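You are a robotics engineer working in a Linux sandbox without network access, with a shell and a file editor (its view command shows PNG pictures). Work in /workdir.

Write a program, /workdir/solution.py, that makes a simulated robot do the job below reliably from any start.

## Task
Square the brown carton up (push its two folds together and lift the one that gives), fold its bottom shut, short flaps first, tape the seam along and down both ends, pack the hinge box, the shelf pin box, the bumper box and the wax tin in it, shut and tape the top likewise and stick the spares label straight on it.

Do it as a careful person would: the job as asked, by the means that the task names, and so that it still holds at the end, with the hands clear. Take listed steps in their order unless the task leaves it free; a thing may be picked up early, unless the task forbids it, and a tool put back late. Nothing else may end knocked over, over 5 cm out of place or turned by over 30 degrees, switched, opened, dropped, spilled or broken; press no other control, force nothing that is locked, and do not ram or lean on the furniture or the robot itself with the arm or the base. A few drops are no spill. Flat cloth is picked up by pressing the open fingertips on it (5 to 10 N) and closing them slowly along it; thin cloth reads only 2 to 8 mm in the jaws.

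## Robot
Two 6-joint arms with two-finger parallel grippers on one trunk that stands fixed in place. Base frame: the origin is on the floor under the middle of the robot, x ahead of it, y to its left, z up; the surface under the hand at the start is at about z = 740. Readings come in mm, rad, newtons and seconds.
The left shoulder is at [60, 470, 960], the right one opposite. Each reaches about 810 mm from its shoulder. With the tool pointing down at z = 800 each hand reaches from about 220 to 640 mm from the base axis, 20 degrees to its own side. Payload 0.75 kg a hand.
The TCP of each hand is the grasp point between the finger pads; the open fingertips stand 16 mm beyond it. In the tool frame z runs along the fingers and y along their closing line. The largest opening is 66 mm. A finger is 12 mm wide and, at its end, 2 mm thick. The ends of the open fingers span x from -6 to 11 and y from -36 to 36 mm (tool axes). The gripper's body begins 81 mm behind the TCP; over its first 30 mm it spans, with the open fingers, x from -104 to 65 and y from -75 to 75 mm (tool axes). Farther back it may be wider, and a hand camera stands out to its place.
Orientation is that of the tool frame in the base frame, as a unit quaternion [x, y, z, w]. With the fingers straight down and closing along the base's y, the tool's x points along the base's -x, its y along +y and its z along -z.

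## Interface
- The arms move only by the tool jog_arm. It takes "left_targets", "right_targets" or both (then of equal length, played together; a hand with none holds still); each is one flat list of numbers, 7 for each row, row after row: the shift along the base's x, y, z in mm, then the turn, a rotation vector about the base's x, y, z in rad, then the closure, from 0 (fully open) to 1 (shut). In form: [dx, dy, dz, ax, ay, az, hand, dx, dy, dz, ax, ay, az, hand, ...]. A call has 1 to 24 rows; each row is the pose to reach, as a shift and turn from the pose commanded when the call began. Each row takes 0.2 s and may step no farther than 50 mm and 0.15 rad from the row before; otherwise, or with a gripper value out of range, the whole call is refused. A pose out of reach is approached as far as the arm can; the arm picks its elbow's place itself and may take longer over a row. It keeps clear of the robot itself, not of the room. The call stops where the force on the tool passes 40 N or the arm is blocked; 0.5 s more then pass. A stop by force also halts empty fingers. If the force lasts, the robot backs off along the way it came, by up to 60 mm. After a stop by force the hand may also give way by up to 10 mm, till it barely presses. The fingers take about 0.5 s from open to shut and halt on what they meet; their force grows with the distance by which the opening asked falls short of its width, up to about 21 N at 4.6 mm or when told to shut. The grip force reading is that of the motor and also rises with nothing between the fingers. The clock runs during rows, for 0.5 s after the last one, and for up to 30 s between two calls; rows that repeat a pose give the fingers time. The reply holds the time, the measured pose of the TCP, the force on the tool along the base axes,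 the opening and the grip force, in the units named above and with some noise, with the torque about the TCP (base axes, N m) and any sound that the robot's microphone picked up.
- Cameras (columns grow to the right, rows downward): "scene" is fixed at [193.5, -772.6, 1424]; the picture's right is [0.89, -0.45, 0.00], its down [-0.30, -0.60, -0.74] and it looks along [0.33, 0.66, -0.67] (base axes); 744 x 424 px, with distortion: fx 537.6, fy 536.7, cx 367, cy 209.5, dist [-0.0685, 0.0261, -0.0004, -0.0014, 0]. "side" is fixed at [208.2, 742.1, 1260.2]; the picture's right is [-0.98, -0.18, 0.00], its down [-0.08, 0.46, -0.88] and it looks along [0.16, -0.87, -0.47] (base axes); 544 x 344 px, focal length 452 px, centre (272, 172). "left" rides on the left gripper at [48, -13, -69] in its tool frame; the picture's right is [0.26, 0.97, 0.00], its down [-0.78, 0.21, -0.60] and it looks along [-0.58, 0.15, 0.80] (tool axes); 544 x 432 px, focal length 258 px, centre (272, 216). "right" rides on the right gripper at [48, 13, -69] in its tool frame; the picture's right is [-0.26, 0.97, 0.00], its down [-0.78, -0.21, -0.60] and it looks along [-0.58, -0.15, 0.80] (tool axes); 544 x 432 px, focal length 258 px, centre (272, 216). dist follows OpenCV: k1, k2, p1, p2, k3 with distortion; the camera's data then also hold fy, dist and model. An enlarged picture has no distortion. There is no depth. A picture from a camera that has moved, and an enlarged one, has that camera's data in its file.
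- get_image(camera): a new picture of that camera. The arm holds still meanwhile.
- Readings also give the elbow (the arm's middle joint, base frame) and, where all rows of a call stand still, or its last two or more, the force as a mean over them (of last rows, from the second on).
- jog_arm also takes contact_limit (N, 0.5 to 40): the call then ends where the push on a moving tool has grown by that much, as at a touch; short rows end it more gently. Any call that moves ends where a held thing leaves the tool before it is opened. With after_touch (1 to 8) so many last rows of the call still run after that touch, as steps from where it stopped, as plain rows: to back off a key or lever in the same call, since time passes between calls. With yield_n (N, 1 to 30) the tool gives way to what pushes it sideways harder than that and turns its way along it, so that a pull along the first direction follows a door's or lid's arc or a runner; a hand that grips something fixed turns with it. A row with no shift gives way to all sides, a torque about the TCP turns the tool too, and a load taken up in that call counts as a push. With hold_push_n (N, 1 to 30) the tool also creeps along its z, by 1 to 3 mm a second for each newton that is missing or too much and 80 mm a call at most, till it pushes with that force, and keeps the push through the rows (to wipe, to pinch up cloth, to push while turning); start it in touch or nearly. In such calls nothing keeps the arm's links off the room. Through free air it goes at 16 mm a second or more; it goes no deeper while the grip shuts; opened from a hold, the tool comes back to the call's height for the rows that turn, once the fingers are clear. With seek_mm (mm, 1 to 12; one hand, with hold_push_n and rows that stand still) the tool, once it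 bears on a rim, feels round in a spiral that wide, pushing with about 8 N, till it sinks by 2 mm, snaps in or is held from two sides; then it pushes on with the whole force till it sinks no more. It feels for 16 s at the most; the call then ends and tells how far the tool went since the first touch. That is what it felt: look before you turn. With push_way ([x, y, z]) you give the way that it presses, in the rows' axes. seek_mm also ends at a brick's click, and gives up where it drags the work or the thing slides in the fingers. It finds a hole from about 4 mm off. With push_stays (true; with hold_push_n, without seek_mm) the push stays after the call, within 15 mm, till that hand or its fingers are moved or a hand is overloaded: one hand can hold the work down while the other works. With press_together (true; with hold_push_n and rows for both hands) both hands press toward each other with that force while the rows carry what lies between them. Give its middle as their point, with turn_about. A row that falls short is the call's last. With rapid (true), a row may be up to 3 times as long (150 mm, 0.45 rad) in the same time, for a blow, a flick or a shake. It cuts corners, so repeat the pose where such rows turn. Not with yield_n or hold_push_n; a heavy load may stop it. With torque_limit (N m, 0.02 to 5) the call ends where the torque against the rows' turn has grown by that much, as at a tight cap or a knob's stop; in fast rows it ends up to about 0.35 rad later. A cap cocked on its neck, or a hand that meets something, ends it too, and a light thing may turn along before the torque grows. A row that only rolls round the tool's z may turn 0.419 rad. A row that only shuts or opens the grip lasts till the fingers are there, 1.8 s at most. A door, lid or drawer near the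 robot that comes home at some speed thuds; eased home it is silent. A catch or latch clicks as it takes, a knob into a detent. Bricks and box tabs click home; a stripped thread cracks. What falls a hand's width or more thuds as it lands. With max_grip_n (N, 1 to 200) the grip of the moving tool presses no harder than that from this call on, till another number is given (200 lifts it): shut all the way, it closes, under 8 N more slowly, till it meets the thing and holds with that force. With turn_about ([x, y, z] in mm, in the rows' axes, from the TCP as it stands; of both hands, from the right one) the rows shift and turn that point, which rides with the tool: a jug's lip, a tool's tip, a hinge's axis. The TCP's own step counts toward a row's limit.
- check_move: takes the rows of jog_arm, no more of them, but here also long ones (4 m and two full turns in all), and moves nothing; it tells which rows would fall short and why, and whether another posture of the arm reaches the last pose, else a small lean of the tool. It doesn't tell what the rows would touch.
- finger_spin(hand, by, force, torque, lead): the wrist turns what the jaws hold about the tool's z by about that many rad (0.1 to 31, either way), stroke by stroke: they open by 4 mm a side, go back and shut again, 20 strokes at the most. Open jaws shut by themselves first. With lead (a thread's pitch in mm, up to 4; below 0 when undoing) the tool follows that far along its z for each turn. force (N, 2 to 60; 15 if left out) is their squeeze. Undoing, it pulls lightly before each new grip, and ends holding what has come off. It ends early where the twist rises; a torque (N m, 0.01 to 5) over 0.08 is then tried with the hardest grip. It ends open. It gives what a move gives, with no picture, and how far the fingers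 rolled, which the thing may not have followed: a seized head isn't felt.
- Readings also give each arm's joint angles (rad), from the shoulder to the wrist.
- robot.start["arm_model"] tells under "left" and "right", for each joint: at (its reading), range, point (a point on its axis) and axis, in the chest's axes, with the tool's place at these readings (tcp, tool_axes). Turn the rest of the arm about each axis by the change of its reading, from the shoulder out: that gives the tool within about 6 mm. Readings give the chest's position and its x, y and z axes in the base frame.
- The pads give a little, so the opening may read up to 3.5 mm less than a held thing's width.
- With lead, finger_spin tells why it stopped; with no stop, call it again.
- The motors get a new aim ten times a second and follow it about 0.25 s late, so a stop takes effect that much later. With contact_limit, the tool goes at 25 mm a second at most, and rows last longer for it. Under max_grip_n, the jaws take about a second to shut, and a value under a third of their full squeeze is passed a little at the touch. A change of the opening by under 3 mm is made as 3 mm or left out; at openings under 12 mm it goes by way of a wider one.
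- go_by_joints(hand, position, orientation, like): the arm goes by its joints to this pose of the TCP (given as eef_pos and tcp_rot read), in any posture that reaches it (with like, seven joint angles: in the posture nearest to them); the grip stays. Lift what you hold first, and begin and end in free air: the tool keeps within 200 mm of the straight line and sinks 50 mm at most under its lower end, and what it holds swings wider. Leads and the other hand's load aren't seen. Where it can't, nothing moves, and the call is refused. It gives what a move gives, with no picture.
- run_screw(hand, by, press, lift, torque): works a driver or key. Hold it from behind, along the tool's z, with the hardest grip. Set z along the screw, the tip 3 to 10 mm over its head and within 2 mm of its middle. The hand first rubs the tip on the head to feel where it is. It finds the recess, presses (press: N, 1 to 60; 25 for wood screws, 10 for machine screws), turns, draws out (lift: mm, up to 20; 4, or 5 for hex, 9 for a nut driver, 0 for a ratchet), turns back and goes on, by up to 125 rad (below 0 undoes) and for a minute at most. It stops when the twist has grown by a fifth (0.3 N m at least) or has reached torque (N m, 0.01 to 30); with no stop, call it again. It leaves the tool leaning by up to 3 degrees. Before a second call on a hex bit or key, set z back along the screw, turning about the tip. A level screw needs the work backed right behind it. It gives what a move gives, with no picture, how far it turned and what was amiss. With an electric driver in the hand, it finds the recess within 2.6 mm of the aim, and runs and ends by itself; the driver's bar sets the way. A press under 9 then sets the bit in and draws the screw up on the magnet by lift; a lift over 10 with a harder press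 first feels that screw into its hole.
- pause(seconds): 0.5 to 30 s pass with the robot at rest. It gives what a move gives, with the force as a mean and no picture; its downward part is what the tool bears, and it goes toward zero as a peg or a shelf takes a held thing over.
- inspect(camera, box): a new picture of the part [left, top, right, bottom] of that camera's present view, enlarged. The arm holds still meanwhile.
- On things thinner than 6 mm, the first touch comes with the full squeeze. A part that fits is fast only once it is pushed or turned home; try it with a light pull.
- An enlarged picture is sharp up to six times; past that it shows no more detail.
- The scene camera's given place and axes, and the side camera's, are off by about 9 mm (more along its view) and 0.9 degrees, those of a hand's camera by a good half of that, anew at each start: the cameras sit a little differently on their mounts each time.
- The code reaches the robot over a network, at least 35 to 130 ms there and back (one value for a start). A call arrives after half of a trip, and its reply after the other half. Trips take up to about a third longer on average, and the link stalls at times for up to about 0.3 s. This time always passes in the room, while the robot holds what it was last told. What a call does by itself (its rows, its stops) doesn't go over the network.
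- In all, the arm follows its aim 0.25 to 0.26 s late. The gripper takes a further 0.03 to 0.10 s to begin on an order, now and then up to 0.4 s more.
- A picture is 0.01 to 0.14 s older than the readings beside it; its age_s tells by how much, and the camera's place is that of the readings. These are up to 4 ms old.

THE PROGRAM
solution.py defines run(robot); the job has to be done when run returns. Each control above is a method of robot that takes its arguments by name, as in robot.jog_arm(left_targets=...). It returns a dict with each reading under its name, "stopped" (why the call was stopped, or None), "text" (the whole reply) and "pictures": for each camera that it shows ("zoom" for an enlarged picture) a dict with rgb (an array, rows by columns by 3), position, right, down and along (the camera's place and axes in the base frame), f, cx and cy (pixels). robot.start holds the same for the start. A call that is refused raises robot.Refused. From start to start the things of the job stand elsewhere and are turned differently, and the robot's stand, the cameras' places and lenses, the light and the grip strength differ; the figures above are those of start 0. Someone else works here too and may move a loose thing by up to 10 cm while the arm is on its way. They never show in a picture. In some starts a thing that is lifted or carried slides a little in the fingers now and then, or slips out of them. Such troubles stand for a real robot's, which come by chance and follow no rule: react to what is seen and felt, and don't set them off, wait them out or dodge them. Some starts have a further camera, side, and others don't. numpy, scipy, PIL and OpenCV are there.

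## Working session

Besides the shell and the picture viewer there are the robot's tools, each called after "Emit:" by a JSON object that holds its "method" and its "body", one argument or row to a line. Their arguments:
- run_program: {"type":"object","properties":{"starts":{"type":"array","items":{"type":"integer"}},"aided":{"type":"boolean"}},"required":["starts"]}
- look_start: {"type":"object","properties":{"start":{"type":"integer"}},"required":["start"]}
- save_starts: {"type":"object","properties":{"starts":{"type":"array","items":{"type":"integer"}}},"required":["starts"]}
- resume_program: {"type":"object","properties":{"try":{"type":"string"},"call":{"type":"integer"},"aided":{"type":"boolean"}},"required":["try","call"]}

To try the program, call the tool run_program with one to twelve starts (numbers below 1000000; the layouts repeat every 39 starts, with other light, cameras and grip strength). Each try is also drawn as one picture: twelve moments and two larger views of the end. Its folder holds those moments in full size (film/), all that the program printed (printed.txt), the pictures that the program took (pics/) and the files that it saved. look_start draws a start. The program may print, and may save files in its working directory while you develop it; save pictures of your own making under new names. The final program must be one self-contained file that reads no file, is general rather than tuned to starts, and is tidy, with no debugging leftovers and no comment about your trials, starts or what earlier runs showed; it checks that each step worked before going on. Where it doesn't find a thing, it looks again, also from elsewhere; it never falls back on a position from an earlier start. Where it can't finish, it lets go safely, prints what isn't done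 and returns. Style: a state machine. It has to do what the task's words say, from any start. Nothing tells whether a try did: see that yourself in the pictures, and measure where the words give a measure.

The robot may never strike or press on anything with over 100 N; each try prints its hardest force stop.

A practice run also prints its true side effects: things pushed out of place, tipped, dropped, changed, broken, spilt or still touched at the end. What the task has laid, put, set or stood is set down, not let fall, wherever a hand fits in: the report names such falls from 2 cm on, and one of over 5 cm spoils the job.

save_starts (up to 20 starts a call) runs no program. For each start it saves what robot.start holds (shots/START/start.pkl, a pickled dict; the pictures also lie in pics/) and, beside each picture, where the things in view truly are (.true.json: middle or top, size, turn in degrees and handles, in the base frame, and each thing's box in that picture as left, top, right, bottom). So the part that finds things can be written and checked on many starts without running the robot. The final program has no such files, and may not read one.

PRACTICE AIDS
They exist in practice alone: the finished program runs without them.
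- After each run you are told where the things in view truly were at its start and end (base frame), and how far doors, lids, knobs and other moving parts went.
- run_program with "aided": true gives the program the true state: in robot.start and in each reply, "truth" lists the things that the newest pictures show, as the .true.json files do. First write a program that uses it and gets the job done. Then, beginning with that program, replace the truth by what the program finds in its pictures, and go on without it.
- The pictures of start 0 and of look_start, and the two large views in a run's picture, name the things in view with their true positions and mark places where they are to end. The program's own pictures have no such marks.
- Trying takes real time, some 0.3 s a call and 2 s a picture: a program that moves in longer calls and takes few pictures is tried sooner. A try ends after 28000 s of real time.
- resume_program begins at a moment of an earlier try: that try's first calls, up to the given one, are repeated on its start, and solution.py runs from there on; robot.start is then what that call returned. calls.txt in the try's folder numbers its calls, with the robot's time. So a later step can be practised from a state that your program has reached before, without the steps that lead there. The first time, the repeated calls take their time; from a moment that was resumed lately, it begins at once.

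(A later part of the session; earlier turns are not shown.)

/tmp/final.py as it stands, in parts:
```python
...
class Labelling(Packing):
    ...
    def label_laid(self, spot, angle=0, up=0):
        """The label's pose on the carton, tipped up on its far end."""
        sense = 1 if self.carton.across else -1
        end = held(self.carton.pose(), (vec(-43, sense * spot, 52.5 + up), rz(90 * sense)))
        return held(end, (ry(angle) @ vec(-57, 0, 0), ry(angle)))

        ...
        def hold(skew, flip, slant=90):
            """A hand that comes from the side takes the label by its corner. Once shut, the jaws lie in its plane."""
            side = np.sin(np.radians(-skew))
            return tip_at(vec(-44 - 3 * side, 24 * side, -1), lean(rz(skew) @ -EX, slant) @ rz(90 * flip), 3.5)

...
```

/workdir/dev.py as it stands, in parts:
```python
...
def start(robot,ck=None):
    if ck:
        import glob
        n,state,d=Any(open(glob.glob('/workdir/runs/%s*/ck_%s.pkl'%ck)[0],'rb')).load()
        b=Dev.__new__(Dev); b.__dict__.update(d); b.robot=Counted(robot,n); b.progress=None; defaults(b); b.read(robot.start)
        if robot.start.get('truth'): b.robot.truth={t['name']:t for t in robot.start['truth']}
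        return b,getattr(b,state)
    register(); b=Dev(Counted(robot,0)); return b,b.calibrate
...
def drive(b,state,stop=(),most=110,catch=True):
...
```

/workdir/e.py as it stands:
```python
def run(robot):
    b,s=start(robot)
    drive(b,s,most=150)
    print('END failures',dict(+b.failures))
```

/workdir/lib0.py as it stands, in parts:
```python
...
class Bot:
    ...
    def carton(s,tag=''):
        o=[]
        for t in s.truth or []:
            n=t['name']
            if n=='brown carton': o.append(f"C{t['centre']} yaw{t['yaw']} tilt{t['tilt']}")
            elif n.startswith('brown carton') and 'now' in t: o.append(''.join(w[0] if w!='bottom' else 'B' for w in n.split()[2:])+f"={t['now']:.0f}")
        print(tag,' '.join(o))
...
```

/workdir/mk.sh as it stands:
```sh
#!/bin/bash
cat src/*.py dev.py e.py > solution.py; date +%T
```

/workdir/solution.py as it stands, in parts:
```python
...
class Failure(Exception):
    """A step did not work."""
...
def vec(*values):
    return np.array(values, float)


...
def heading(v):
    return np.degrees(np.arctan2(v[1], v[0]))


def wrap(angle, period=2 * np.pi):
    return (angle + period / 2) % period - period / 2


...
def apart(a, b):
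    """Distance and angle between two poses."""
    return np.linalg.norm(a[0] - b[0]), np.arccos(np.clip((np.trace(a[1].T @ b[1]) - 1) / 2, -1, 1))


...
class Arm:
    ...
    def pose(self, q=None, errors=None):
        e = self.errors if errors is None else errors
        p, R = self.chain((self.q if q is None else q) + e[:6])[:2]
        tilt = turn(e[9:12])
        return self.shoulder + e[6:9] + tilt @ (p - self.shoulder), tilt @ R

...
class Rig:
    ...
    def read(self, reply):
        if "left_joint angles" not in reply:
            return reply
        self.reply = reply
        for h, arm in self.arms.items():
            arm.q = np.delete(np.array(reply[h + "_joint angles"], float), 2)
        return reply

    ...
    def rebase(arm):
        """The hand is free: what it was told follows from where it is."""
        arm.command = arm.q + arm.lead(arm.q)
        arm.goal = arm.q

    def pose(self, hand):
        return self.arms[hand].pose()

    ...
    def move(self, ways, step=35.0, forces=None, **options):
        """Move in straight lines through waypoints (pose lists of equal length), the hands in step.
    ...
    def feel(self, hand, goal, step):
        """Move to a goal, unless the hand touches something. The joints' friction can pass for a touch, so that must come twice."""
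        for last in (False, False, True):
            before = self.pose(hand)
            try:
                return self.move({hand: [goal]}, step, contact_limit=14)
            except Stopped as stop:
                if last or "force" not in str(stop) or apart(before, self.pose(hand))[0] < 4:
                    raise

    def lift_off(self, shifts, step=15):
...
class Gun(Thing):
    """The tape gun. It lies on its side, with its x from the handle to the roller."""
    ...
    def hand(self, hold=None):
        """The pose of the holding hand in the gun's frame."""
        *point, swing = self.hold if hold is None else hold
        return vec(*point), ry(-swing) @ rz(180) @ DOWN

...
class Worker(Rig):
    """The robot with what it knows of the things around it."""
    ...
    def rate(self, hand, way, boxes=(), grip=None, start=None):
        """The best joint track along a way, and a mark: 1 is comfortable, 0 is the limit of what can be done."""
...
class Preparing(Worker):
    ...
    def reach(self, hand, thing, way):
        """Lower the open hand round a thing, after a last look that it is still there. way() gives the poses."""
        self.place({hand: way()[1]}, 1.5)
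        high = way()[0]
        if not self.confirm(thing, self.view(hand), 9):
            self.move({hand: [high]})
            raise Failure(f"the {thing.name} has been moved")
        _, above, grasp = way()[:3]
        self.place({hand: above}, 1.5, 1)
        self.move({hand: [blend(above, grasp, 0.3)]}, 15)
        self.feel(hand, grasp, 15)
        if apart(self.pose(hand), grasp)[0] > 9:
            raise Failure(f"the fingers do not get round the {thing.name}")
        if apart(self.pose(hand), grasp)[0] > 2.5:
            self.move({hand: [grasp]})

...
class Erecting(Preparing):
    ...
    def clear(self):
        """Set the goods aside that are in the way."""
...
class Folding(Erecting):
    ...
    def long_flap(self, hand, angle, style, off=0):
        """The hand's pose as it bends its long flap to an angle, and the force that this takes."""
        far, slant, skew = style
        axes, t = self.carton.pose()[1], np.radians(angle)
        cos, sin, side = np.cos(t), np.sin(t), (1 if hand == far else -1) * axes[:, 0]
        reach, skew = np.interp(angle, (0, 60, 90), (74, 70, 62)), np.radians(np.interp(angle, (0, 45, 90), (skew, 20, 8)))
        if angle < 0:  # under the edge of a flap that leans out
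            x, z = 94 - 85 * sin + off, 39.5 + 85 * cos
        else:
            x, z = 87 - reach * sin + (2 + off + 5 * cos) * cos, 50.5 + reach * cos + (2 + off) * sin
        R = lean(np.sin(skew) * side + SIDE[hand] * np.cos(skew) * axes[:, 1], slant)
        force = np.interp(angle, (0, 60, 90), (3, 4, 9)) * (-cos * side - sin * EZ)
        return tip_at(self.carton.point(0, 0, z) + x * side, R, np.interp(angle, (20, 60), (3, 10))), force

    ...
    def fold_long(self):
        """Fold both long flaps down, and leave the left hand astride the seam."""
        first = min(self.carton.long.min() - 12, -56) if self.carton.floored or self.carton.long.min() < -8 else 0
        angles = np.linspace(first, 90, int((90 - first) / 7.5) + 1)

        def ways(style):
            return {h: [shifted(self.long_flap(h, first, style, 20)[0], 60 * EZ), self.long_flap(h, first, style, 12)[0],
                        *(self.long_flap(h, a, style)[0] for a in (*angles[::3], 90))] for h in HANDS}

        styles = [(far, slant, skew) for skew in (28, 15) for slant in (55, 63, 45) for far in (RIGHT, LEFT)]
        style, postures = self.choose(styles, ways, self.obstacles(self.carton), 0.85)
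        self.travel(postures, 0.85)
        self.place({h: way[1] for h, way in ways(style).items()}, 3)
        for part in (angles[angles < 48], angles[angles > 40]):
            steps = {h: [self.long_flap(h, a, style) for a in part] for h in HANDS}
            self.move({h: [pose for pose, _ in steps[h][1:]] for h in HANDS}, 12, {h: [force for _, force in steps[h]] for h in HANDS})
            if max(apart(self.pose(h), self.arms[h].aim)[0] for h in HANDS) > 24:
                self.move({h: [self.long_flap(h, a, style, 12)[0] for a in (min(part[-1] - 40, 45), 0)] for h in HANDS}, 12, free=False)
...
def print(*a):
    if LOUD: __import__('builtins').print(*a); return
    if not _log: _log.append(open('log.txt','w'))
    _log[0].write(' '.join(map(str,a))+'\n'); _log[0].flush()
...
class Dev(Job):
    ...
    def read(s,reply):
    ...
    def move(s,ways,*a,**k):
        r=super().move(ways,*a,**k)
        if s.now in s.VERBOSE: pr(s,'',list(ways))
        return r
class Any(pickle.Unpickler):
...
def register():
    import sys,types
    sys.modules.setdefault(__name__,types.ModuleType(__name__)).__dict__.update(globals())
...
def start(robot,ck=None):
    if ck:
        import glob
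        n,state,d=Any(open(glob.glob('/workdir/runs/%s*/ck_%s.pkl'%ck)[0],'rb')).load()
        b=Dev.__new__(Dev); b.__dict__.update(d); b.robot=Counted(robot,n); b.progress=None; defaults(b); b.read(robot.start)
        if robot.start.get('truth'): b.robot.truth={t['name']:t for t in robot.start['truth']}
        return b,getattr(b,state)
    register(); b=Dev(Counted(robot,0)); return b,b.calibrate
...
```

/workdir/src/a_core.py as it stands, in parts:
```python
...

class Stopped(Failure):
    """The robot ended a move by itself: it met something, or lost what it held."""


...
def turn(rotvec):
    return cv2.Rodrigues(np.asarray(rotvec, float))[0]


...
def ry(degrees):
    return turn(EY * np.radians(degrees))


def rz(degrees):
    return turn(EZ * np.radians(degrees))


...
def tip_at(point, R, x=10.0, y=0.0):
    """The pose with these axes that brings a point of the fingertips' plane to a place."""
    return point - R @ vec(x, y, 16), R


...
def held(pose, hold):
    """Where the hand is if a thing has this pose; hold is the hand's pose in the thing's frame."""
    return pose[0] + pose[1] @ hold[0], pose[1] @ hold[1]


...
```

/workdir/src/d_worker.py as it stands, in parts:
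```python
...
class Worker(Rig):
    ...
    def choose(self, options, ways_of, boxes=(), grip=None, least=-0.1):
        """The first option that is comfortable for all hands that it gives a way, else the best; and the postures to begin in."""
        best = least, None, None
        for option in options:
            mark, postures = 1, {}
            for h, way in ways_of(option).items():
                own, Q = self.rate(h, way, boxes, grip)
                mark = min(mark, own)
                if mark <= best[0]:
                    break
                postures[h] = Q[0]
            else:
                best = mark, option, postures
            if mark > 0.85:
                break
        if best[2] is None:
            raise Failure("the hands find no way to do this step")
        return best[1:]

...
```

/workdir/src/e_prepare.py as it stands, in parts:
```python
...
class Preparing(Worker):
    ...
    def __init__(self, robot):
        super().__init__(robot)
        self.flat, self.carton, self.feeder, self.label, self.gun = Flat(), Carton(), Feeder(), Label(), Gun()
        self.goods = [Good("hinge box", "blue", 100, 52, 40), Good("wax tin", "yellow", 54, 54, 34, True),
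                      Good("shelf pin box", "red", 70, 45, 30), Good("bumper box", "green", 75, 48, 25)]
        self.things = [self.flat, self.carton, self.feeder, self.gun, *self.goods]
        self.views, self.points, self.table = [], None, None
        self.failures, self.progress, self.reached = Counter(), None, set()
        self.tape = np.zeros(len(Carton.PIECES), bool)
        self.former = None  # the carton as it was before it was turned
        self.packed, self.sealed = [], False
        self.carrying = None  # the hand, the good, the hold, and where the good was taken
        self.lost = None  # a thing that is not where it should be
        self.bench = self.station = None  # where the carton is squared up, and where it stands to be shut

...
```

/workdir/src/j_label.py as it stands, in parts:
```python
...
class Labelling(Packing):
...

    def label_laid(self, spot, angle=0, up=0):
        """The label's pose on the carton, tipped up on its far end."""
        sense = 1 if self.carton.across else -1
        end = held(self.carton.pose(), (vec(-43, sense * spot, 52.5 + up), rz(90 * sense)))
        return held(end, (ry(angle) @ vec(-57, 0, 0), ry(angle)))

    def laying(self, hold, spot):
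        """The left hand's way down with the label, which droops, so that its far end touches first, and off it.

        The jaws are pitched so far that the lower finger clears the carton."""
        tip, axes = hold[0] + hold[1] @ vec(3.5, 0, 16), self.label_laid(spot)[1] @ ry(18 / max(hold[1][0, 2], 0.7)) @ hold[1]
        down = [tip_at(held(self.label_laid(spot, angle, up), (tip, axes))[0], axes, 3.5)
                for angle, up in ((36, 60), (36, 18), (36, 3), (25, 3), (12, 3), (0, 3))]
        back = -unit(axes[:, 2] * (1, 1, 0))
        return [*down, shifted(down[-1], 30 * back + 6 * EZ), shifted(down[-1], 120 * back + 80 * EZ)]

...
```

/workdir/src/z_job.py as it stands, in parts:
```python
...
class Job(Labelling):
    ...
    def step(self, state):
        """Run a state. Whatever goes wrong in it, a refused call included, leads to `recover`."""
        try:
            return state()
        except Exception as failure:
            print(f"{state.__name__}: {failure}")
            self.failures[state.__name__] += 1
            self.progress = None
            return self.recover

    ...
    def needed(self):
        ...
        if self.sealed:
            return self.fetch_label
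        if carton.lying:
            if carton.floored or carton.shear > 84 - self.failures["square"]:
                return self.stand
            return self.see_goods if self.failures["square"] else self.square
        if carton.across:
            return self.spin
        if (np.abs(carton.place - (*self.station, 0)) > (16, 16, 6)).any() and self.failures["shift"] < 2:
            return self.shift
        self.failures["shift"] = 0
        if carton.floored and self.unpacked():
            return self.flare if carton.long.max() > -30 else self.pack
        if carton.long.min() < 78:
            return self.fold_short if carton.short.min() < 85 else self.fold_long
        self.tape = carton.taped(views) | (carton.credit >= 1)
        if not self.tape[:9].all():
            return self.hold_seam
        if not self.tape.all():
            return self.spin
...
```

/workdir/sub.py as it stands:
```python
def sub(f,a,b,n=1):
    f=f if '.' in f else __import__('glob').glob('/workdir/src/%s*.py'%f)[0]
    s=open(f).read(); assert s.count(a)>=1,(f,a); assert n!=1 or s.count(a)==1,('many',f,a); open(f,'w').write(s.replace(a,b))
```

```bash
cd /workdir && cat > /tmp/p.py <<'EOF'
exec(open('/workdir/sub.py').read())
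sub('a_','''        """Move to a goal, unless the hand touches something. The joints' friction can pass for a touch, so that must come twice."""
        for last in (False, False, True):
            before = self.pose(hand)
            try:
                return self.move({hand: [goal]}, step, contact_limit=14)
            except Stopped as stop:
                if last or "force" not in str(stop) or apart(before, self.pose(hand))[0] < 4:
                    raise
''','''        """Move to a goal, unless the hand touches something. As the joints' friction can pass for a touch, it tries on while it gains."""
        gap = np.inf
        for _ in range(5):
            try:
                self.move({hand: [goal]}, step, contact_limit=14)
            except Stopped as stop:
                if "as much as was asked" not in str(stop):
                    raise
                self.rebase(self.arms[hand])
            gap, former = apart(self.pose(hand), goal)[0], gap
            if gap < 7:
                return
            if former - gap < 3:
                break
        raise Failure(f"the {hand} hand meets something")
''')
sub('e_','''        if apart(self.pose(hand), grasp)[0] > 9:
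            raise Failure(f"the fingers do not get round the {thing.name}")
''','')
sub('g_','''np.radians(np.interp(angle, (0, 45, 90), (skew, 20, 8)))''','''np.radians(np.interp(angle, (-45, 0, 45, 90), (skew, max(skew, 15), 20, 8)))''')
sub('g_','''for skew in (28, 15) for slant''','''for skew in (28, 15, 0, -12) for slant''')
EOF
python3 /tmp/p.py && cat e0.py && cat > env.py <<'EOF'
import sys; args=sys.argv[1:]; sys.argv=['x']
exec(open('solution.py').read().split('def run(robot):\n    b,s')[0])
register()
class Done(BaseException): pass
def load(ck):
    n,state,d=Any(open('runs/%s.pkl'%ck,'rb')).load()
    b=Dev.__new__(Dev); b.__dict__.update(d); return b
b=load('148_start236/ck_539')
b.gun.place=vec(520,-520,0); b.feeder.place=vec(670,160,-20)
marks=[]
choose0=Worker.choose
def choose(s,options,ways_of,boxes=(),grip=None,least=-0.1):
    r=choose0(s,options,ways_of,boxes,grip,least)
    marks.append(min(s.rate(h,w,boxes,grip)[0] for h,w in ways_of(r[0]).items())); return r
Worker.choose=choose
def stop(*a,**k): raise Done()
b.travel=stop; b.check_gun=lambda:None; b.make_way=lambda h:None
b.gun.hold=Gun.HOLD
def setup(name):
    b.carton.long=vec(-50,-50) if name in('fold_long','fold_short') else vec(0,0) if name=='flare' else vec(90,90)
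    b.tape[:]=False
for name in args:
    print(name)
    for x in (325,350,375,400,416):
        row=[]
        for y in (-230,-190,-150,-110,-75):
            o=[]
            for yaw in (-6,6):
                b.carton.place=vec(x,y,yaw); b.station=vec(np.clip(x,335,400),np.clip(y,-215,-90)); setup(name); marks.clear()
                try: getattr(b,name)()
                except Done: o.append('%5.2f'%min(marks))
                except Failure: o.append('  -- ')
            row.append(' '.join(o))
        print(x,' | '.join(row))
EOF
cp e0.py e.py; ./mk.sh; (time python3 env.py fold_long hold_seam lay_tape > /tmp/o1 &  python3 env.py fold_short flare spin > /tmp/o2; wait); cat /tmp/o1 /tmp/o2; grep -h "station" runs/14[2-8]*/log.txt | cut -c1-30 | sort | uniq -c
```

```text
def run(robot):
    b,s=start(robot)
    drive(b,s,most=150)
    print('END failures',dict(+b.failures))
04:50:45
fold_long
325  0.96  0.95 |  0.96  0.96 |  0.96  0.97 |  0.96  0.96 |  0.96  0.96
350  0.80  0.96 |  0.97  0.96 |  0.96  0.97 |  0.90  0.87 |  0.92  0.96
375  0.66  0.56 |  0.96  0.97 |  0.95  0.97 |  0.85  0.97 |  0.96  0.96
400  0.07  0.54 |  0.97  0.97 |  0.97  0.97 |  0.92  0.97 |  0.96  0.96
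416   --   0.19 |  0.89  0.90 |  0.97  0.97 |  0.96  0.82 |  0.96  0.64
hold_seam
325  0.97  0.97 |  0.97  0.97 |  0.97  0.96 |  0.97  0.96 |  0.96  0.96
350  0.97  0.97 |  0.97  0.97 |  0.97  0.97 |  0.97  0.96 |  0.97  0.96
375  0.96  0.97 |  0.97  0.97 |  0.97  0.97 |  0.97  0.96 |  0.97  0.96
400   --   0.97 |  0.97  0.97 |  0.97  0.97 |  0.97  0.97 |  0.97  0.96
416   --   0.97 |  0.97  0.97 |  0.97  0.97 |  0.97  0.97 |  0.97  0.96
lay_tape
325  0.97  0.98 |  0.43  0.98 |   --   0.98 |   --   0.97 |   --   0.97
350  0.97  0.98 |  0.94  0.98 |  0.43  0.98 |   --   0.97 |   --   0.97
375  0.97  0.98 |  0.97  0.98 |  0.92  0.98 |  0.54  0.97 |  0.11  0.97
400  0.97  0.98 |  0.97  0.98 |  0.97  0.98 |  0.97  0.97 |  0.64  0.97
416  0.97  0.97 |  0.97  0.98 |  0.97  0.97 |  0.97  0.97 |  0.76  0.97
fold_short
325   --    --  |  0.98  0.97 |  0.97  0.97 |  0.97  0.97 |  0.97  0.96
350   --    --  | -0.10  0.98 |  0.97  0.97 |  0.97  0.97 |  0.97  0.96
375   --    --  |   --   0.28 |  0.97  0.97 |  0.97  0.97 |  0.97  0.97
400   --    --  |   --    --  |  0.54  0.97 |  0.97  0.97 |  0.97  0.97
416   --    --  |   --    --  |   --   0.97 |  0.97  0.97 |  0.97  0.97
flare
325  0.98  0.98 |  0.98  0.98 |  0.98  0.98 |  0.98  0.98 |  0.98  0.98
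350  0.91  0.98 |  0.98  0.98 |  0.98  0.98 |  0.98  0.98 |  0.98  0.98
375   --   0.26 |  0.98  0.98 |  0.98  0.98 |  0.98  0.98 |  0.98  0.98
400   --    --  |  0.98  0.98 |  0.98  0.98 |  0.98  0.98 |  0.98  0.98
416   --    --  |  0.98  0.98 |  0.98  0.98 |  0.98  0.98 |  0.98  0.97
spin
325  0.98  0.50 |  0.98  0.70 |  0.98  0.98 |  0.97  0.97 |  0.97  0.97
350  0.87  0.87 |  0.96  0.96 |  0.96  0.96 |  0.96  0.96 |  0.96  0.96
375  0.64  0.51 |  0.89  0.89 |  0.96  0.96 |  0.96  0.96 |  0.96  0.96
400  0.66  0.40 |  0.97  0.74 |  0.96  0.96 |  0.96  0.96 |  0.96  0.96
416  0.66  0.66 |  0.97  0.90 |  0.97  0.97 |  0.96  0.96 |  0.96  0.96
      8    station [ 350. -150.] bench
      3    station [ 379. -150.] bench
      1    station [ 381. -150.] bench
      1    station [ 382. -150.] bench
      1    station [ 385. -150.] bench
real	0m6.782s
user	0m6.691s
sys	0m0.028s
```

```bash
cd /workdir && cat > /tmp/p.py <<'EOF'
exec(open('/workdir/sub.py').read())
sub('a_','''class Stopped(Failure):''','''class Cramped(Failure):
    """The arms have no room or no reach for a step."""


class Stopped(Failure):''')
sub('d_','''raise Failure("the hands find no way to do this step")''','''raise Cramped("the hands find no way to do this step")''')
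sub('e_','''        self.lost = None  # a thing''','''        self.cramped = False  # whether a step has just failed for want of room
        self.lost = None  # a thing''')
sub('z_','''            self.progress = None
            return self.recover''','''            self.progress, self.cramped = None, isinstance(failure, Cramped)
            return self.recover''')
sub('z_','''        if (np.abs(carton.place - (*self.station, 0)) > (16, 16, 6)).any() and self.failures["shift"] < 2:
            return self.shift
        self.failures["shift"] = 0
''','''        slack = (5, 5, 2) if self.cramped else (16, 16, 6)
        if (np.abs(carton.place - (*self.station, 0)) > slack).any() and self.failures["shift"] < 2:
            return self.shift
        self.failures["shift"], self.cramped = 0, False
''')
EOF
python3 /tmp/p.py; grep -h "station" runs/1[0-4]*/log.txt | cut -c1-26 | sort | uniq -c; for s in 239 240 242 243 244 245 246 247 237 214; do echo == $s; grep -A12 "fetch_label" runs/148_start$s/log.txt | grep -v "^==" | grep "label\|seen" | cut -c1-260 | tail -3;  grep "finish" runs/148_start$s/trace.txt | tail -1; done; sed -n '/^class Label/,/^class Flat/p' src/c_world.py
```

```text
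     49    station [ 350. -150.] b
      1    station [ 375. -150.] b
      3    station [ 376. -150.] b
      2    station [ 377. -150.] b
     10    station [ 379. -150.] b
      3    station [ 380. -150.] b
      1    station [ 381. -150.] b
      1    station [ 382. -150.] b
      1    station [ 383. -150.] b
      1    station [ 384. -150.] b
      2    station [ 385. -150.] b
== 239
  #706 seen [ 339.5 -154.   -91.2] sh 90 [90. 90.] [90. 90.] 0 | true c[339, -154, 792] y89.3 bBf=90 btf=90 fBf=90 ftf=90 ltf=91 lw=92 rtf=92
  label in hand 0 {'name': 'spares label', 'centre': [373.0, -112.0, 845.0], 'size': [76.0, 114.0, 0.0], 'yaw': -95.0, 'tilt': 0, 'foot_top_z': [844.0, 845.0]}
The carton is packed, taped and labelled; the label is 4 degrees off the seam.
#746 finish r[391,-475,1121] e[0,-1,2] F[6,0,3] o66 c[340, -156, 792] y89.3 ftf=90 ltf=91 rtf=92 red t[468,-593,769] y9 t0
== 240
  #683 seen [ 337. -156.  -91.] sh 90 [90. 90.] [90. 90.] 0 | true c[342, -158, 792] y88.8 bBf=90 btf=90 fBf=90 ftf=90 ltf=92 lw=92 rtf=93
  label in hand 0 {'name': 'spares label', 'centre': [375.0, -115.0, 845.0], 'size': [76.0, 114.0, 0.0], 'yaw': -96.0, 'tilt': 0, 'foot_top_z': [844.0, 845.0]}
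The carton is packed, taped and labelled; the label is 4 degrees off the seam.
#722 finish r[387,-468,1117] e[0,1,1] F[5,0,3] o66 c[342, -159, 792] y88.6 btf=90 ftf=90 ltf=92 rtf=93 red t[495,-555,769] y5 t0
== 242
  label in hand 0 {'name': 'spares label', 'centre': [335.0, -153.0, 845.0], 'size': [76.0, 114.0, 0.0], 'yaw': -179.0, 'tilt': 0, 'foot_top_z': [844.0, 845.0]}
The carton is packed, taped and labelled; the label is 0 degrees off the seam.
#807 finish r[385,-470,1119] e[-2,-2,1] F[1,1,-3] o66 c[379, -160, 792] y0.9 btf=90 ftf=90 rBf=90 rtf=93 red t[459,-641,769] y5 t0
== 243
  label in hand 0 {'name': 'spares label', 'centre': [304.0, -151.0, 845.0], 'size': [76.0, 114.0, 0.0], 'yaw': -179.0, 'tilt': 0, 'foot_top_z': [844.0, 846.0]}
The carton is packed, taped and labelled; the label is 0 degrees off the seam.
#668 finish r[390,-465,1116] e[0,2,-1] F[0,1,-3] o66 c[346, -156, 792] y0.9 btf=90 ftf=90 rBf=90 rtf=93 red t[465,-425,769] y18 t0
== 244
  label in hand 0 {'name': 'spares label', 'centre': [307.0, -150.0, 845.0], 'size': [76.0, 114.0, 0.0], 'yaw': -179.0, 'tilt': 0, 'foot_top_z': [844.0, 846.0]}
The carton is packed, taped and labelled; the label is 0 degrees off the seam.
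#693 finish r[383,-467,1119] e[0,1,1] F[0,1,-3] o66 c[349, -155, 792] y1.4 btf=90 ftf=90 rBf=90 rtf=93 red t[501,-589,769] y-7 t0
== 245
  label in hand 0 {'name': 'spares label', 'centre': [265.0, -145.0, 845.0], 'size': [76.0, 114.0, 0.0], 'yaw': -177.0, 'tilt': 0, 'foot_top_z': [844.0, 845.0]}
The carton is packed, taped and labelled; the label is 0 degrees off the seam.
#805 finish r[383,-477,1119] e[0,-1,2] F[1,0,-2] o66 c[311, -150, 792] y2.8 btf=90 ftf=90 rtf=92 red t[491,-412,769] y-4 t0
== 246
  label in hand 0 {'name': 'spares label', 'centre': [336.0, -152.0, 845.0], 'size': [76.0, 114.0, 0.0], 'yaw': -180.0, 'tilt': 0, 'foot_top_z': [844.0, 846.0]}
The carton is packed, taped and labelled; the label is 1 degrees off the seam.
#713 finish r[386,-472,1116] e[-1,0,0] F[0,0,-2] o66 c[380, -156, 792] y1.2 btf=90 ftf=90 rBf=90 rtf=93 red t[474,-532,769] y9 t0
== 247
  label in hand 0 {'name': 'spares label', 'centre': [308.0, -148.0, 845.0], 'size': [76.0, 114.0, 0.0], 'yaw': -179.0, 'tilt': 0, 'foot_top_z': [844.0, 845.0]}
The carton is packed, taped and labelled; the label is 0 degrees off the seam.
#745 finish r[387,-474,1117] e[-1,-1,0] F[0,1,-1] o66 c[348, -156, 792] y1.2 btf=90 ftf=90 rBf=90 rtf=91 red t[474,-424,769] y17 t0
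== 237
  label in hand 0 {'name': 'spares label', 'centre': [310.0, -146.0, 845.0], 'size': [76.0, 114.0, 0.0], 'yaw': -179.0, 'tilt': 0, 'foot_top_z': [844.0, 845.0]}
The carton is packed, taped and labelled; the label is 0 degrees off the seam.
#819 finish r[380,-468,1118] e[-4,1,0] F[1,0,-2] o66 c[352, -154, 792] y0.9 btf=90 ftf=90 rtf=93 red t[443,-618,769] y2 t0
== 214
  label in hand 0 {'name': 'spares label', 'centre': [334.0, -150.0, 845.0], 'size': [76.0, 114.0, 0.0], 'yaw': -179.0, 'tilt': 0, 'foot_top_z': [844.0, 845.0]}
The carton is packed, taped and labelled; the label is 0 degrees off the seam.
#771 finish r[385,-469,1119] e[1,0,1] F[0,0,-3] o66 c[378, -157, 792] y1.4 btf=90 ftf=90 rBf=90 rtf=93 red t[548,-604,769] y24 t0
class Label(Thing):
    """The label. Its x points away from the end by which it is taken."""

    HEIGHT = 75.0  # on the feeder

    def __init__(self):
        super().__init__("label", [corners((-57, 57), (-38, 38), (self.HEIGHT,))], (("white",), ("dark",)), [],
                         range(-45, 46, 15), ((400, 760), (-160, 320)))
        self.hold = None  # the pose of the holding hand in its frame
        self.spot, self.stuck = None, False

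    def refit_hold(self, views, hand):
        """Take over how the label sits in the jaws of a hand with this pose; False if it is not there."""
        def pinch(x, y, yaw):
            return vec(x - 44, y, 0) + rz(yaw) @ vec(44, 0, 0), rz(yaw)

        def shape(x, y, yaw, droop):
            p, R = held(held(hand, inverse(self.hold)), pinch(x, y, yaw))
            bends = np.radians(droop * vec(0, 0.5, 0.85, 1))
            spine = np.cumsum([vec(-57, 0, 0), *(vec(13, 34, 34, 33) * [np.cos(bends), 0 * bends, -np.sin(bends)]).T], axis=0)
            return [p + (spine[i:i + 2, None] + np.outer((-38, 38), EY)).reshape(-1, 3) @ R.T for i in range(4)]

        values, quality = fit(views, shape, self.colours, corners((0,), (0,), (0,), (0, 15, 30)), (4, 4, 4, 6))
        if quality > 0.45:
            self.hold = held(inverse(pinch(*values[:3])), self.hold)
        return quality > 0.45


class Flat(Thing):
```

```bash
cd /workdir && cat > t18.py <<'EOF'
import sys,glob,re; sys.argv=['x']
exec(open('solution.py').read().split('def run(robot):\n    b,s')[0])
register()
for f in sorted(glob.glob('runs/1[0-4]*/log.txt')):
    L=open(f).read()
    m=re.findall(r"== #(\d+) .* stick_label",L); y=re.findall(r"label in hand.*'centre': (\[.*?\]).*'yaw': (-?[\d.]+)",L); c=re.findall(r"seen \[(.*?)\].*true c(\[.*?\]) y(-?[\d.]+)",L)
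    if not(m and y and c): continue
    try: n,state,d=Any(open(f.replace('log.txt','ck_%s.pkl'%m[-1]),'rb')).load()
    except Exception as e: continue
    h=d['label'].hold
    if h is None: continue
    print(f[5:-8],'skew %.0f'%heading(h[1][:,2]),'flip',np.sign(h[1][2,1]),'across',d['carton'].across,'err %.1f'%wrap(float(y[-1][1])-float(c[-1][2]),90),y[-1][0],c[-1][0],re.findall(r"label is (\d+) deg",L))
EOF
python3 t18.py | sort -k3,3n; grep -h "degrees off" runs/1[2-4]*/printed.txt | sort | uniq -c
```

```text
116_start72 skew -75 flip 1.0 across True err -5.8 [353.0, -115.0, 845.0]  335.5 -155.5  -91.2 ['6']
117_start84 skew -60 flip 1.0 across True err -2.7 [373.0, -109.0, 845.0]  337.  -154.   -88.8 ['3']
125_start200 skew -60 flip 1.0 across True err -3.4 [366.0, -112.0, 845.0]  336.  -154.5  -89.2 ['3']
148_start239 skew -60 flip 1.0 across True err -4.3 [373.0, -112.0, 845.0]  339.5 -154.   -91.2 ['4']
148_start240 skew -60 flip 1.0 across True err -4.8 [375.0, -115.0, 845.0]  337. -156.  -91. ['4']
116_start69 skew -45 flip -1.0 across True err -4.9 [352.0, -116.0, 845.0]  349.  -155.   -89.2 ['5']
117_start53 skew -45 flip 1.0 across False err 2.2 [323.0, -105.0, 846.0]  367.  -153.5    2.  ['3']
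116_start40 skew -15 flip -1.0 across False err -2.4 [302.0, -150.0, 845.0]  350.  -154.5    1.5 ['3']
116_start50 skew -15 flip -1.0 across False err -2.6 [321.0, -145.0, 846.0]  366. -153.    2. ['2']
116_start56 skew -15 flip -1.0 across False err -2.9 [305.0, -151.0, 846.0]  350.5 -156.5    0.8 ['2']
119_start71 skew -15 flip -1.0 across False err -1.2 [311.0, -146.0, 846.0]  352.  -153.5    0.5 ['1']
123_start99 skew -15 flip -1.0 across False err -0.7 [305.0, -132.0, 845.0]  351. -154.    1. ['1']
148_start245 skew -15 flip 1.0 across False err 0.2 [265.0, -145.0, 845.0]  309.  -154.5    2.5 ['0']
116_start42 skew 0 flip 1.0 across False err 0.4 [305.0, -154.0, 845.0]  351.3 -156.5    1.5 ['0']
116_start47 skew 0 flip -1.0 across False err -0.4 [333.0, -154.0, 845.0]  373.5 -157.5    1.8 ['1']
116_start51 skew 0 flip 1.0 across False err 0.4 [336.0, -152.0, 846.0]  380.5 -154.     1.8 ['0']
117_start46 skew 0 flip 1.0 across False err -0.4 [337.0, -149.0, 845.0]  381.  -155.     1.5 ['1']
117_start48 skew 0 flip 1.0 across False err 0.1 [299.0, -153.0, 845.0]  349. -154.    1. ['0']
117_start54 skew 0 flip 1.0 across False err -1.0 [307.0, -148.0, 845.0]  350.5 -154.     0.2 ['0']
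117_start55 skew 0 flip 1.0 across False err -0.1 [289.0, -154.0, 846.0]  337.  -154.5    2.2 ['0']
117_start59 skew 0 flip 1.0 across False err -0.2 [303.0, -155.0, 845.0]  352.  -156.     1.5 ['0']
119_start61 skew 0 flip 1.0 across False err -0.4 [314.0, -147.0, 845.0]  352.5 -155.5    1.8 ['0']
119_start63 skew 0 flip 1.0 across False err 0.2 [339.0, -145.0, 845.0]  383. -154.    0. ['0']
119_start64 skew 0 flip 1.0 across False err -0.5 [315.0, -143.0, 845.0]  354.5 -155.    -0.5 ['0']
119_start66 skew 0 flip 1.0 across False err -0.4 [306.0, -151.0, 845.0]  352.  -154.5    1.  ['0']
119_start67 skew 0 flip 1.0 across False err -0.5 [309.0, -147.0, 845.0]  350.5 -154.5    0.8 ['1']
119_start68 skew 0 flip -1.0 across False err 0.0 [338.0, -146.0, 845.0]  380.5 -151.5   -0.5 ['0']
119_start70 skew 0 flip -1.0 across False err -0.9 [308.0, -152.0, 845.0]  349.5 -155.5    1.2 ['1']
119_start73 skew 0 flip 1.0 across False err -0.5 [338.0, -145.0, 845.0]  383.5 -153.5    0.2 ['0']
119_start96 skew 0 flip -1.0 across False err 0.3 [312.0, -151.0, 845.0]  351. -157.    1. ['2']
123_start101 skew 0 flip 1.0 across False err 0.5 [301.0, -151.0, 845.0]  352.  -153.5   -0.2 ['0']
123_start74 skew 0 flip -1.0 across False err -0.6 [306.0, -149.0, 845.0]  349.5 -156.     1.  ['0']
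123_start75 skew 0 flip -1.0 across False err -0.7 [299.0, -153.0, 845.0]  350.  -154.5    1.  ['0']
123_start76 skew 0 flip 1.0 across False err -0.8 [338.0, -148.0, 845.0]  382.5 -152.     0.  ['0']
123_start77 skew 0 flip 1.0 across False err 0.4 [337.0, -148.0, 845.0]  374.5 -154.     1.5 ['0']
123_start78 skew 0 flip 1.0 across False err -0.5 [336.0, -153.0, 845.0]  384.5 -157.     0.5 ['0']
123_start80 skew 0 flip 1.0 across False err 0.3 [335.0, -154.0, 845.0]  388.5 -156.     1.5 ['0']
123_start82 skew 0 flip 1.0 across False err 0.1 [333.0, -151.0, 845.0]  377.5 -155.5    1.5 ['0']
123_start88 skew 0 flip -1.0 across False err 0.1 [305.0, -149.0, 845.0]  352. -155.    1. ['0']
123_start91 skew 0 flip 1.0 across False err -0.1 [320.0, -149.0, 845.0]  364.  -152.5    1.5 ['1']
123_start97 skew 0 flip 1.0 across False err -0.9 [337.0, -148.0, 845.0]  382.5 -153.5    0.5 ['0']
125_start202 skew 0 flip 1.0 across False err -0.6 [336.0, -151.0, 845.0]  380.5 -155.5    1.5 ['0']
125_start205 skew 0 flip -1.0 across False err 0.6 [307.0, -151.0, 845.0]  351.5 -156.     1.  ['0']
125_start210 skew 0 flip 1.0 across False err -0.5 [310.0, -147.0, 845.0]  352.5 -153.5   -0.5 ['0']
125_start221 skew 0 flip 1.0 across False err -0.2 [333.0, -150.0, 845.0]  376.5 -153.5    1.  ['0']
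148_start214 skew 0 flip 1.0 across False err -0.4 [334.0, -150.0, 845.0]  379.5 -154.     1.5 ['0']
148_start237 skew 0 flip 1.0 across False err 0.1 [310.0, -146.0, 845.0]  353.5 -152.     0.5 ['0']
148_start242 skew 0 flip -1.0 across False err -0.2 [335.0, -153.0, 845.0]  377.5 -157.5    1.2 ['0']
148_start243 skew 0 flip 1.0 across False err 0.1 [304.0, -151.0, 845.0]  351.  -153.5    1.5 ['0']
148_start244 skew 0 flip -1.0 across False err -0.4 [307.0, -150.0, 845.0]  349.5 -154.5    1.  ['0']
148_start246 skew 0 flip 1.0 across False err -1.2 [336.0, -152.0, 845.0]  381.  -157.     1.5 ['1']
148_start247 skew 0 flip 1.0 across False err -0.2 [308.0, -148.0, 845.0]  350.5 -156.     1.2 ['0']
     18 The carton is packed, taped and labelled; the label is 0 degrees off the seam.
      7 The carton is packed, taped and labelled; the label is 1 degrees off the seam.
      2 The carton is packed, taped and labelled; the label is 2 degrees off the seam.
      1 The carton is packed, taped and labelled; the label is 3 degrees off the seam.
```

```bash
cd /workdir && cat > /tmp/p.py <<'EOF'
exec(open('/workdir/sub.py').read())
sub('j_','''    def label_laid(self, spot, angle=0, up=0):
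        """The label's pose on the carton, tipped up on its far end."""
        sense = 1 if self.carton.across else -1
        end = held(self.carton.pose(), (vec(-43, sense * spot, 52.5 + up), rz(90 * sense)))
''','''    def label_laid(self, spot, angle=0, up=0, lead=0):
        """The label's pose on the carton, tipped up on its far end and turned about that by lead."""
        sense = 1 if self.carton.across else -1
        end = held(self.carton.pose(), (vec(-43, sense * spot, 52.5 + up), rz(90 * sense + lead)))
''')
sub('j_','''        The jaws are pitched so far that the lower finger clears the carton."""
        tip, axes = hold[0] + hold[1] @ vec(3.5, 0, 16), self.label_laid(spot)[1] @ ry(18 / max(hold[1][0, 2], 0.7)) @ hold[1]
        down = [tip_at(held(self.label_laid(spot, angle, up), (tip, axes))[0], axes, 3.5)
''','''        The jaws are pitched so far that the lower finger clears the carton. Held by a corner, the label lags behind in its turn."""
        tip, lead = hold[0] + hold[1] @ vec(3.5, 0, 16), 4 * self.carton.across
        axes = self.label_laid(spot, lead=lead)[1] @ ry(18 / max(hold[1][0, 2], 0.7)) @ hold[1]
        down = [tip_at(held(self.label_laid(spot, angle, up, lead), (tip, axes))[0], axes, 3.5)
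''')
EOF
python3 /tmp/p.py; grep "fetch_label\|stick_label" runs/148_start239/log.txt runs/148_start240/log.txt; cat > e.py <<'EOF'
def run(robot):
    CK={'236':539,'238':578,'214':423,'239':706,'240':683}
    import glob
    t=robot.start['clock']
    for k,n in CK.items():
        c=[l.split() for l in open('/workdir/runs/148_start%s/calls.txt'%k) if l.split()[0]==str(n)]
        if c and abs(float(c[0][1])-t)<1.5: break
    b,s=start(robot,('148_start'+k,n))
    drive(b,s,stop={'214':('fold_short',),'236':('spin',),'238':('spin',)}.get(k,()),most=14)
    print('END failures',dict(+b.failures))
EOF
./mk.sh
```

```text
runs/148_start239/log.txt:== #695 t=1379 cpu 108 fetch_label
runs/148_start239/log.txt:== #706 t=1406 cpu 110 fetch_label
runs/148_start239/log.txt:== #718 t=1433 cpu 111 stick_label
runs/148_start240/log.txt:== #666 t=1276 cpu 98 fetch_label
runs/148_start240/log.txt:== #683 t=1311 cpu 100 fetch_label
runs/148_start240/log.txt:== #696 t=1336 cpu 101 stick_label
04:52:51
```

Emit:
{"method": "resume_program", "body": {
  "try": "148_start236",
  "call": 539,
  "aided": true
}}

```text
start 236: the program ran to its end; ended at 1187 s after 72 calls; force stops 0; side effects: none; picture: runs/149_start236/film.png
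truly, at the start (base frame, mm): brown carton middle [419.0, -139.0, 742.0], turned -77.0 degrees; hinge box middle [356.0, 101.0, 760.0], turned -36.0 degrees; brown carton inside top [376.0, -149.0, 828.0], turned -77.0 degrees; shelf pin box middle [408.0, 271.0, 755.0], turned -176.0 degrees; bumper box middle [515.0, 187.0, 752.0], turned 70.0 degrees; wax tin middle [481.0, 90.0, 757.0], turned 81.0 degrees; spares label middle [640.0, 169.0, 815.0], turned -120.0 degrees; brown carton front bottom flap middle [327.0, -160.0, 742.0], turned to 0.0 degrees (shut 90.0, open 0.0); brown carton left bottom flap middle [324.0, -124.0, 749.0], turned to 0.0 degrees (shut 90.0, open 0.0); brown carton left wall middle [411.0, -105.0, 749.0], turned to 2.0 degrees (shut 90.0, open 0.0); brown carton back bottom flap middle [364.0, -325.0, 752.0], turned to 0.0 degrees (shut 90.0, open 0.0); brown carton back wall middle [456.0, -305.0, 752.0], turned to 178.0 degrees (shut 90.0, open 0.0); brown carton right bottom flap middle [376.0, -359.0, 745.0], turned to -0.0 degrees (shut 90.0, open 0.0); brown carton left top flap middle [499.0, -85.0, 749.0], turned to 0.0 degrees (shut 90.0, open 0.0); brown carton right wall middle [464.0, -339.0, 745.0], turned to 2.0 degrees (shut 90.0, open 0.0); brown carton front top flap middle [511.0, -119.0, 742.0], turned to 0.0 degrees (shut 90.0, open 0.0)
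truly, at the end (base frame, mm): brown carton middle [291.0, -151.0, 792.0], turned 91.0 degrees; hinge box middle [394.0, -148.0, 763.0], turned 1.0 degrees; brown carton inside top [378.0, -150.0, 748.0], turned 91.0 degrees; shelf pin box middle [357.0, -151.0, 798.0], turned 1.0 degrees; bumper box middle [357.0, -152.0, 826.0], turned 1.0 degrees; wax tin middle [425.0, -149.0, 800.0], turned 83.0 degrees; spares label middle [640.0, 169.0, 815.0], turned -120.0 degrees; brown carton left top flap middle [380.0, -229.0, 837.0], turned to 92.8 degrees (shut 90.0, open 0.0); brown carton right top flap middle [376.0, -72.0, 837.0], turned to 93.4 degrees (shut 90.0, open 0.0); brown carton left wall middle [380.0, -272.0, 792.0], turned to 90.5 degrees (shut 90.0, open 0.0); brown carton right wall middle [376.0, -29.0, 792.0], turned to 90.5 degrees (shut 90.0, open 0.0); brown carton front top flap middle [334.0, -150.0, 843.0], turned to 90.4 degrees (shut 90.0, open 0.0); brown carton back top flap middle [422.0, -151.0, 843.0], turned to 90.3 degrees (shut 90.0, open 0.0); brown carton left bottom flap middle [380.0, -229.0, 745.0], turned to 89.7 degrees (shut 90.0, open 0.0); brown carton right bottom flap middle [376.0, -72.0, 745.0], turned to 89.7 degrees (shut 90.0, open 0.0); brown carton back wall middle [465.0, -150.0, 792.0], turned to 89.5 degrees (shut 90.0, open 0.0)
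truly, parts that move: brown carton front bottom flap turns from 90 (shut) to 0 (open) degrees: 0 at the start, 0 to 90.4 on the way, 90 at the end; brown carton left bottom flap turns from 90 (shut) to 0 (open) degrees: 0 at the start, 0 to 152.5 on the way, 89.7 at the end; brown carton left wall turns from 90 (shut) to 0 (open) degrees: 2 at the start, 2 to 135 on the way, 90.5 at the end; brown carton back bottom flap turns from 90 (shut) to 0 (open) degrees: 0 at the start, -2.4 to 90.4 on the way, 90 at the end; brown carton back wall turns from 90 (shut) to 0 (open) degrees: 178 at the start, 45 to 178 on the way, 89.5 at the end; brown carton right bottom flap turns from 90 (shut) to 0 (open) degrees: -0 at the start, -0 to 151.9 on the way, 89.7 at the end; brown carton left top flap turns from 90 (shut) to 0 (open) degrees: 0 at the start, 0 to 152.4 on the way, 92.8 at the end; brown carton right wall turns from 90 (shut) to 0 (open) degrees: 2 at the start, 2 to 135 on the way, 90.5 at the end
```

Emit:
{"method": "resume_program", "body": {
  "try": "148_start214",
  "call": 423,
  "aided": true
}}

```text
start 214: the program ran to its end; ended at 961 s after 68 calls; force stops 0; side effects: none; picture: runs/150_start214/film.png
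truly, at the start (base frame, mm): hinge box middle [474.0, 45.0, 760.0], turned -76.0 degrees; brown carton inside top [447.0, -175.0, 828.0], turned -105.0 degrees; shelf pin box middle [359.0, 86.0, 755.0], turned 35.0 degrees; bumper box middle [460.0, 224.0, 752.0], turned -77.0 degrees; wax tin middle [359.0, 214.0, 757.0], turned -110.0 degrees; spares label middle [582.0, 127.0, 815.0], turned -107.0 degrees; brown carton left bottom flap middle [412.0, -129.0, 749.0], turned to 0.0 degrees (shut 90.0, open 0.0); label feeder middle [607.0, 120.0, 777.0], turned -107.0 degrees; brown carton front bottom flap middle [399.0, -162.0, 742.0], turned to 0.0 degrees (shut 90.0, open 0.0); brown carton left wall middle [499.0, -153.0, 749.0], turned to 2.0 degrees (shut 90.0, open 0.0); brown carton back bottom flap middle [354.0, -326.0, 752.0], turned to 0.0 degrees (shut 90.0, open 0.0); brown carton right bottom flap middle [349.0, -361.0, 745.0], turned to -0.0 degrees (shut 90.0, open 0.0); brown carton back wall middle [445.0, -351.0, 752.0], turned to 178.0 degrees (shut 90.0, open 0.0); brown carton left top flap middle [586.0, -177.0, 749.0], turned to 0.0 degrees (shut 90.0, open 0.0)
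truly, at the end (base frame, mm): brown carton middle [288.0, -159.0, 792.0], turned 93.0 degrees; hinge box middle [390.0, -157.0, 764.0], turned -178.0 degrees; brown carton inside top [374.0, -155.0, 748.0], turned 93.0 degrees; shelf pin box middle [349.0, -159.0, 799.0], turned -177.0 degrees; bumper box middle [355.0, -159.0, 826.0], turned -178.0 degrees; wax tin middle [425.0, -155.0, 801.0], turned -108.0 degrees; spares label middle [582.0, 127.0, 815.0], turned -107.0 degrees; brown carton left top flap middle [380.0, -280.0, 882.0], turned to 0.0 degrees (shut 90.0, open 0.0); brown carton right top flap middle [369.0, -37.0, 882.0], turned to -0.0 degrees (shut 90.0, open 0.0); brown carton left wall middle [380.0, -280.0, 792.0], turned to 92.0 degrees (shut 90.0, open 0.0); brown carton right wall middle [369.0, -37.0, 792.0], turned to 92.0 degrees (shut 90.0, open 0.0); brown carton front top flap middle [256.0, -161.0, 872.0], turned to -47.4 degrees (shut 90.0, open 0.0); brown carton back top flap middle [493.0, -156.0, 872.0], turned to -47.9 degrees (shut 90.0, open 0.0); brown carton left bottom flap middle [380.0, -237.0, 746.0], turned to 90.0 degrees (shut 90.0, open 0.0); brown carton right bottom flap middle [370.0, -80.0, 746.0], turned to 90.0 degrees (shut 90.0, open 0.0); brown carton back wall middle [461.0, -157.0, 792.0], turned to 88.0 degrees (shut 90.0, open 0.0)
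truly, parts that move: brown carton left bottom flap turns from 90 (shut) to 0 (open) degrees: 0 at the start, 0 to 153.1 on the way, 90 at the end; brown carton front bottom flap turns from 90 (shut) to 0 (open) degrees: 0 at the start, 0 to 90.4 on the way, 90.2 at the end; brown carton left wall turns from 90 (shut) to 0 (open) degrees: 2 at the start, 2 to 135 on the way, 92 at the end; brown carton back bottom flap turns from 90 (shut) to 0 (open) degrees: 0 at the start, 0 to 90.4 on the way, 90.2 at the end; brown carton right bottom flap turns from 90 (shut) to 0 (open) degrees: -0 at the start, -0 to 152.7 on the way, 90 at the end; brown carton back wall turns from 90 (shut) to 0 (open) degrees: 178 at the start, 45 to 178 on the way, 88 at the end; brown carton left top flap turns from 90 (shut) to 0 (open) degrees: 0 at the start, 0 to 0 on the way, 0 at the end; brown carton right wall turns from 90 (shut) to 0 (open) degrees: 2 at the start, 2 to 135 on the way, 92 at the end
```

Emit:
{"method": "resume_program", "body": {
  "try": "148_start239",
  "call": 706,
  "aided": true
}}

```text
start 239: the program ran to its end; ended at 1485 s after 41 calls; force stops 0; side effects: none; picture: runs/151_start239/film.png
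truly, at the start (base frame, mm): brown carton middle [437.0, -189.0, 742.0], turned -88.0 degrees; hinge box middle [329.0, -8.0, 760.0], turned -10.0 degrees; brown carton inside top [392.0, -190.0, 828.0], turned -88.0 degrees; shelf pin box middle [312.0, 135.0, 755.0], turned 136.0 degrees; bumper box middle [504.0, 182.0, 752.0], turned -126.0 degrees; wax tin middle [436.0, -1.0, 757.0], turned -110.0 degrees; spares label middle [589.0, 21.0, 815.0], turned -72.0 degrees; brown carton left bottom flap middle [346.0, -157.0, 749.0], turned to 0.0 degrees (shut 90.0, open 0.0); brown carton front bottom flap middle [343.0, -192.0, 742.0], turned to 0.0 degrees (shut 90.0, open 0.0); brown carton left wall middle [436.0, -154.0, 749.0], turned to 2.0 degrees (shut 90.0, open 0.0); label feeder middle [614.0, 29.0, 777.0], turned -72.0 degrees; brown carton back bottom flap middle [350.0, -362.0, 752.0], turned to 0.0 degrees (shut 90.0, open 0.0); brown carton left top flap middle [525.0, -150.0, 749.0], turned to 0.0 degrees (shut 90.0, open 0.0); brown carton front top flap middle [531.0, -185.0, 742.0], turned to 0.0 degrees (shut 90.0, open 0.0); brown carton back wall middle [444.0, -358.0, 752.0], turned to 178.0 degrees (shut 90.0, open 0.0); brown carton right bottom flap middle [355.0, -397.0, 745.0], turned to -0.0 degrees (shut 90.0, open 0.0)
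truly, at the end (base frame, mm): brown carton middle [335.0, -243.0, 792.0], turned 179.0 degrees; hinge box middle [340.0, -140.0, 763.0], turned 89.0 degrees; brown carton inside top [337.0, -156.0, 748.0], turned 179.0 degrees; shelf pin box middle [337.0, -179.0, 798.0], turned -91.0 degrees; bumper box middle [337.0, -179.0, 826.0], turned -90.0 degrees; wax tin middle [340.0, -110.0, 800.0], turned -123.0 degrees; spares label middle [372.0, -116.0, 845.0], turned -91.0 degrees; red tape gun middle [468.0, -593.0, 769.0], turned 9.0 degrees; brown carton front top flap middle [336.0, -200.0, 843.0], turned to 90.2 degrees (shut 90.0, open 0.0); brown carton left top flap middle [419.0, -156.0, 838.0], turned to 91.3 degrees (shut 90.0, open 0.0); brown carton right top flap middle [261.0, -157.0, 837.0], turned to 92.4 degrees (shut 90.0, open 0.0)
truly, parts that move: brown carton left bottom flap turns from 90 (shut) to 0 (open) degrees: 0 at the start, 0 to 153.1 on the way, 89.7 at the end; brown carton front bottom flap turns from 90 (shut) to 0 (open) degrees: 0 at the start, 0 to 90.4 on the way, 90 at the end; brown carton left wall turns from 90 (shut) to 0 (open) degrees: 2 at the start, 2 to 135 on the way, 92 at the end; brown carton back bottom flap turns from 90 (shut) to 0 (open) degrees: 0 at the start, -1.8 to 90.4 on the way, 90 at the end; brown carton left top flap turns from 90 (shut) to 0 (open) degrees: 0 at the start, 0 to 150.4 on the way, 91.3 at the end; brown carton front top flap turns from 90 (shut) to 0 (open) degrees: 0 at the start, -84.2 to 90.3 on the way, 90.2 at the end; brown carton back wall turns from 90 (shut) to 0 (open) degrees: 178 at the start, 45 to 178 on the way, 88 at the end; brown carton right bottom flap turns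 from 90 (shut) to 0 (open) degrees: -0 at the start, -0 to 153.4 on the way, 89.7 at the end
```

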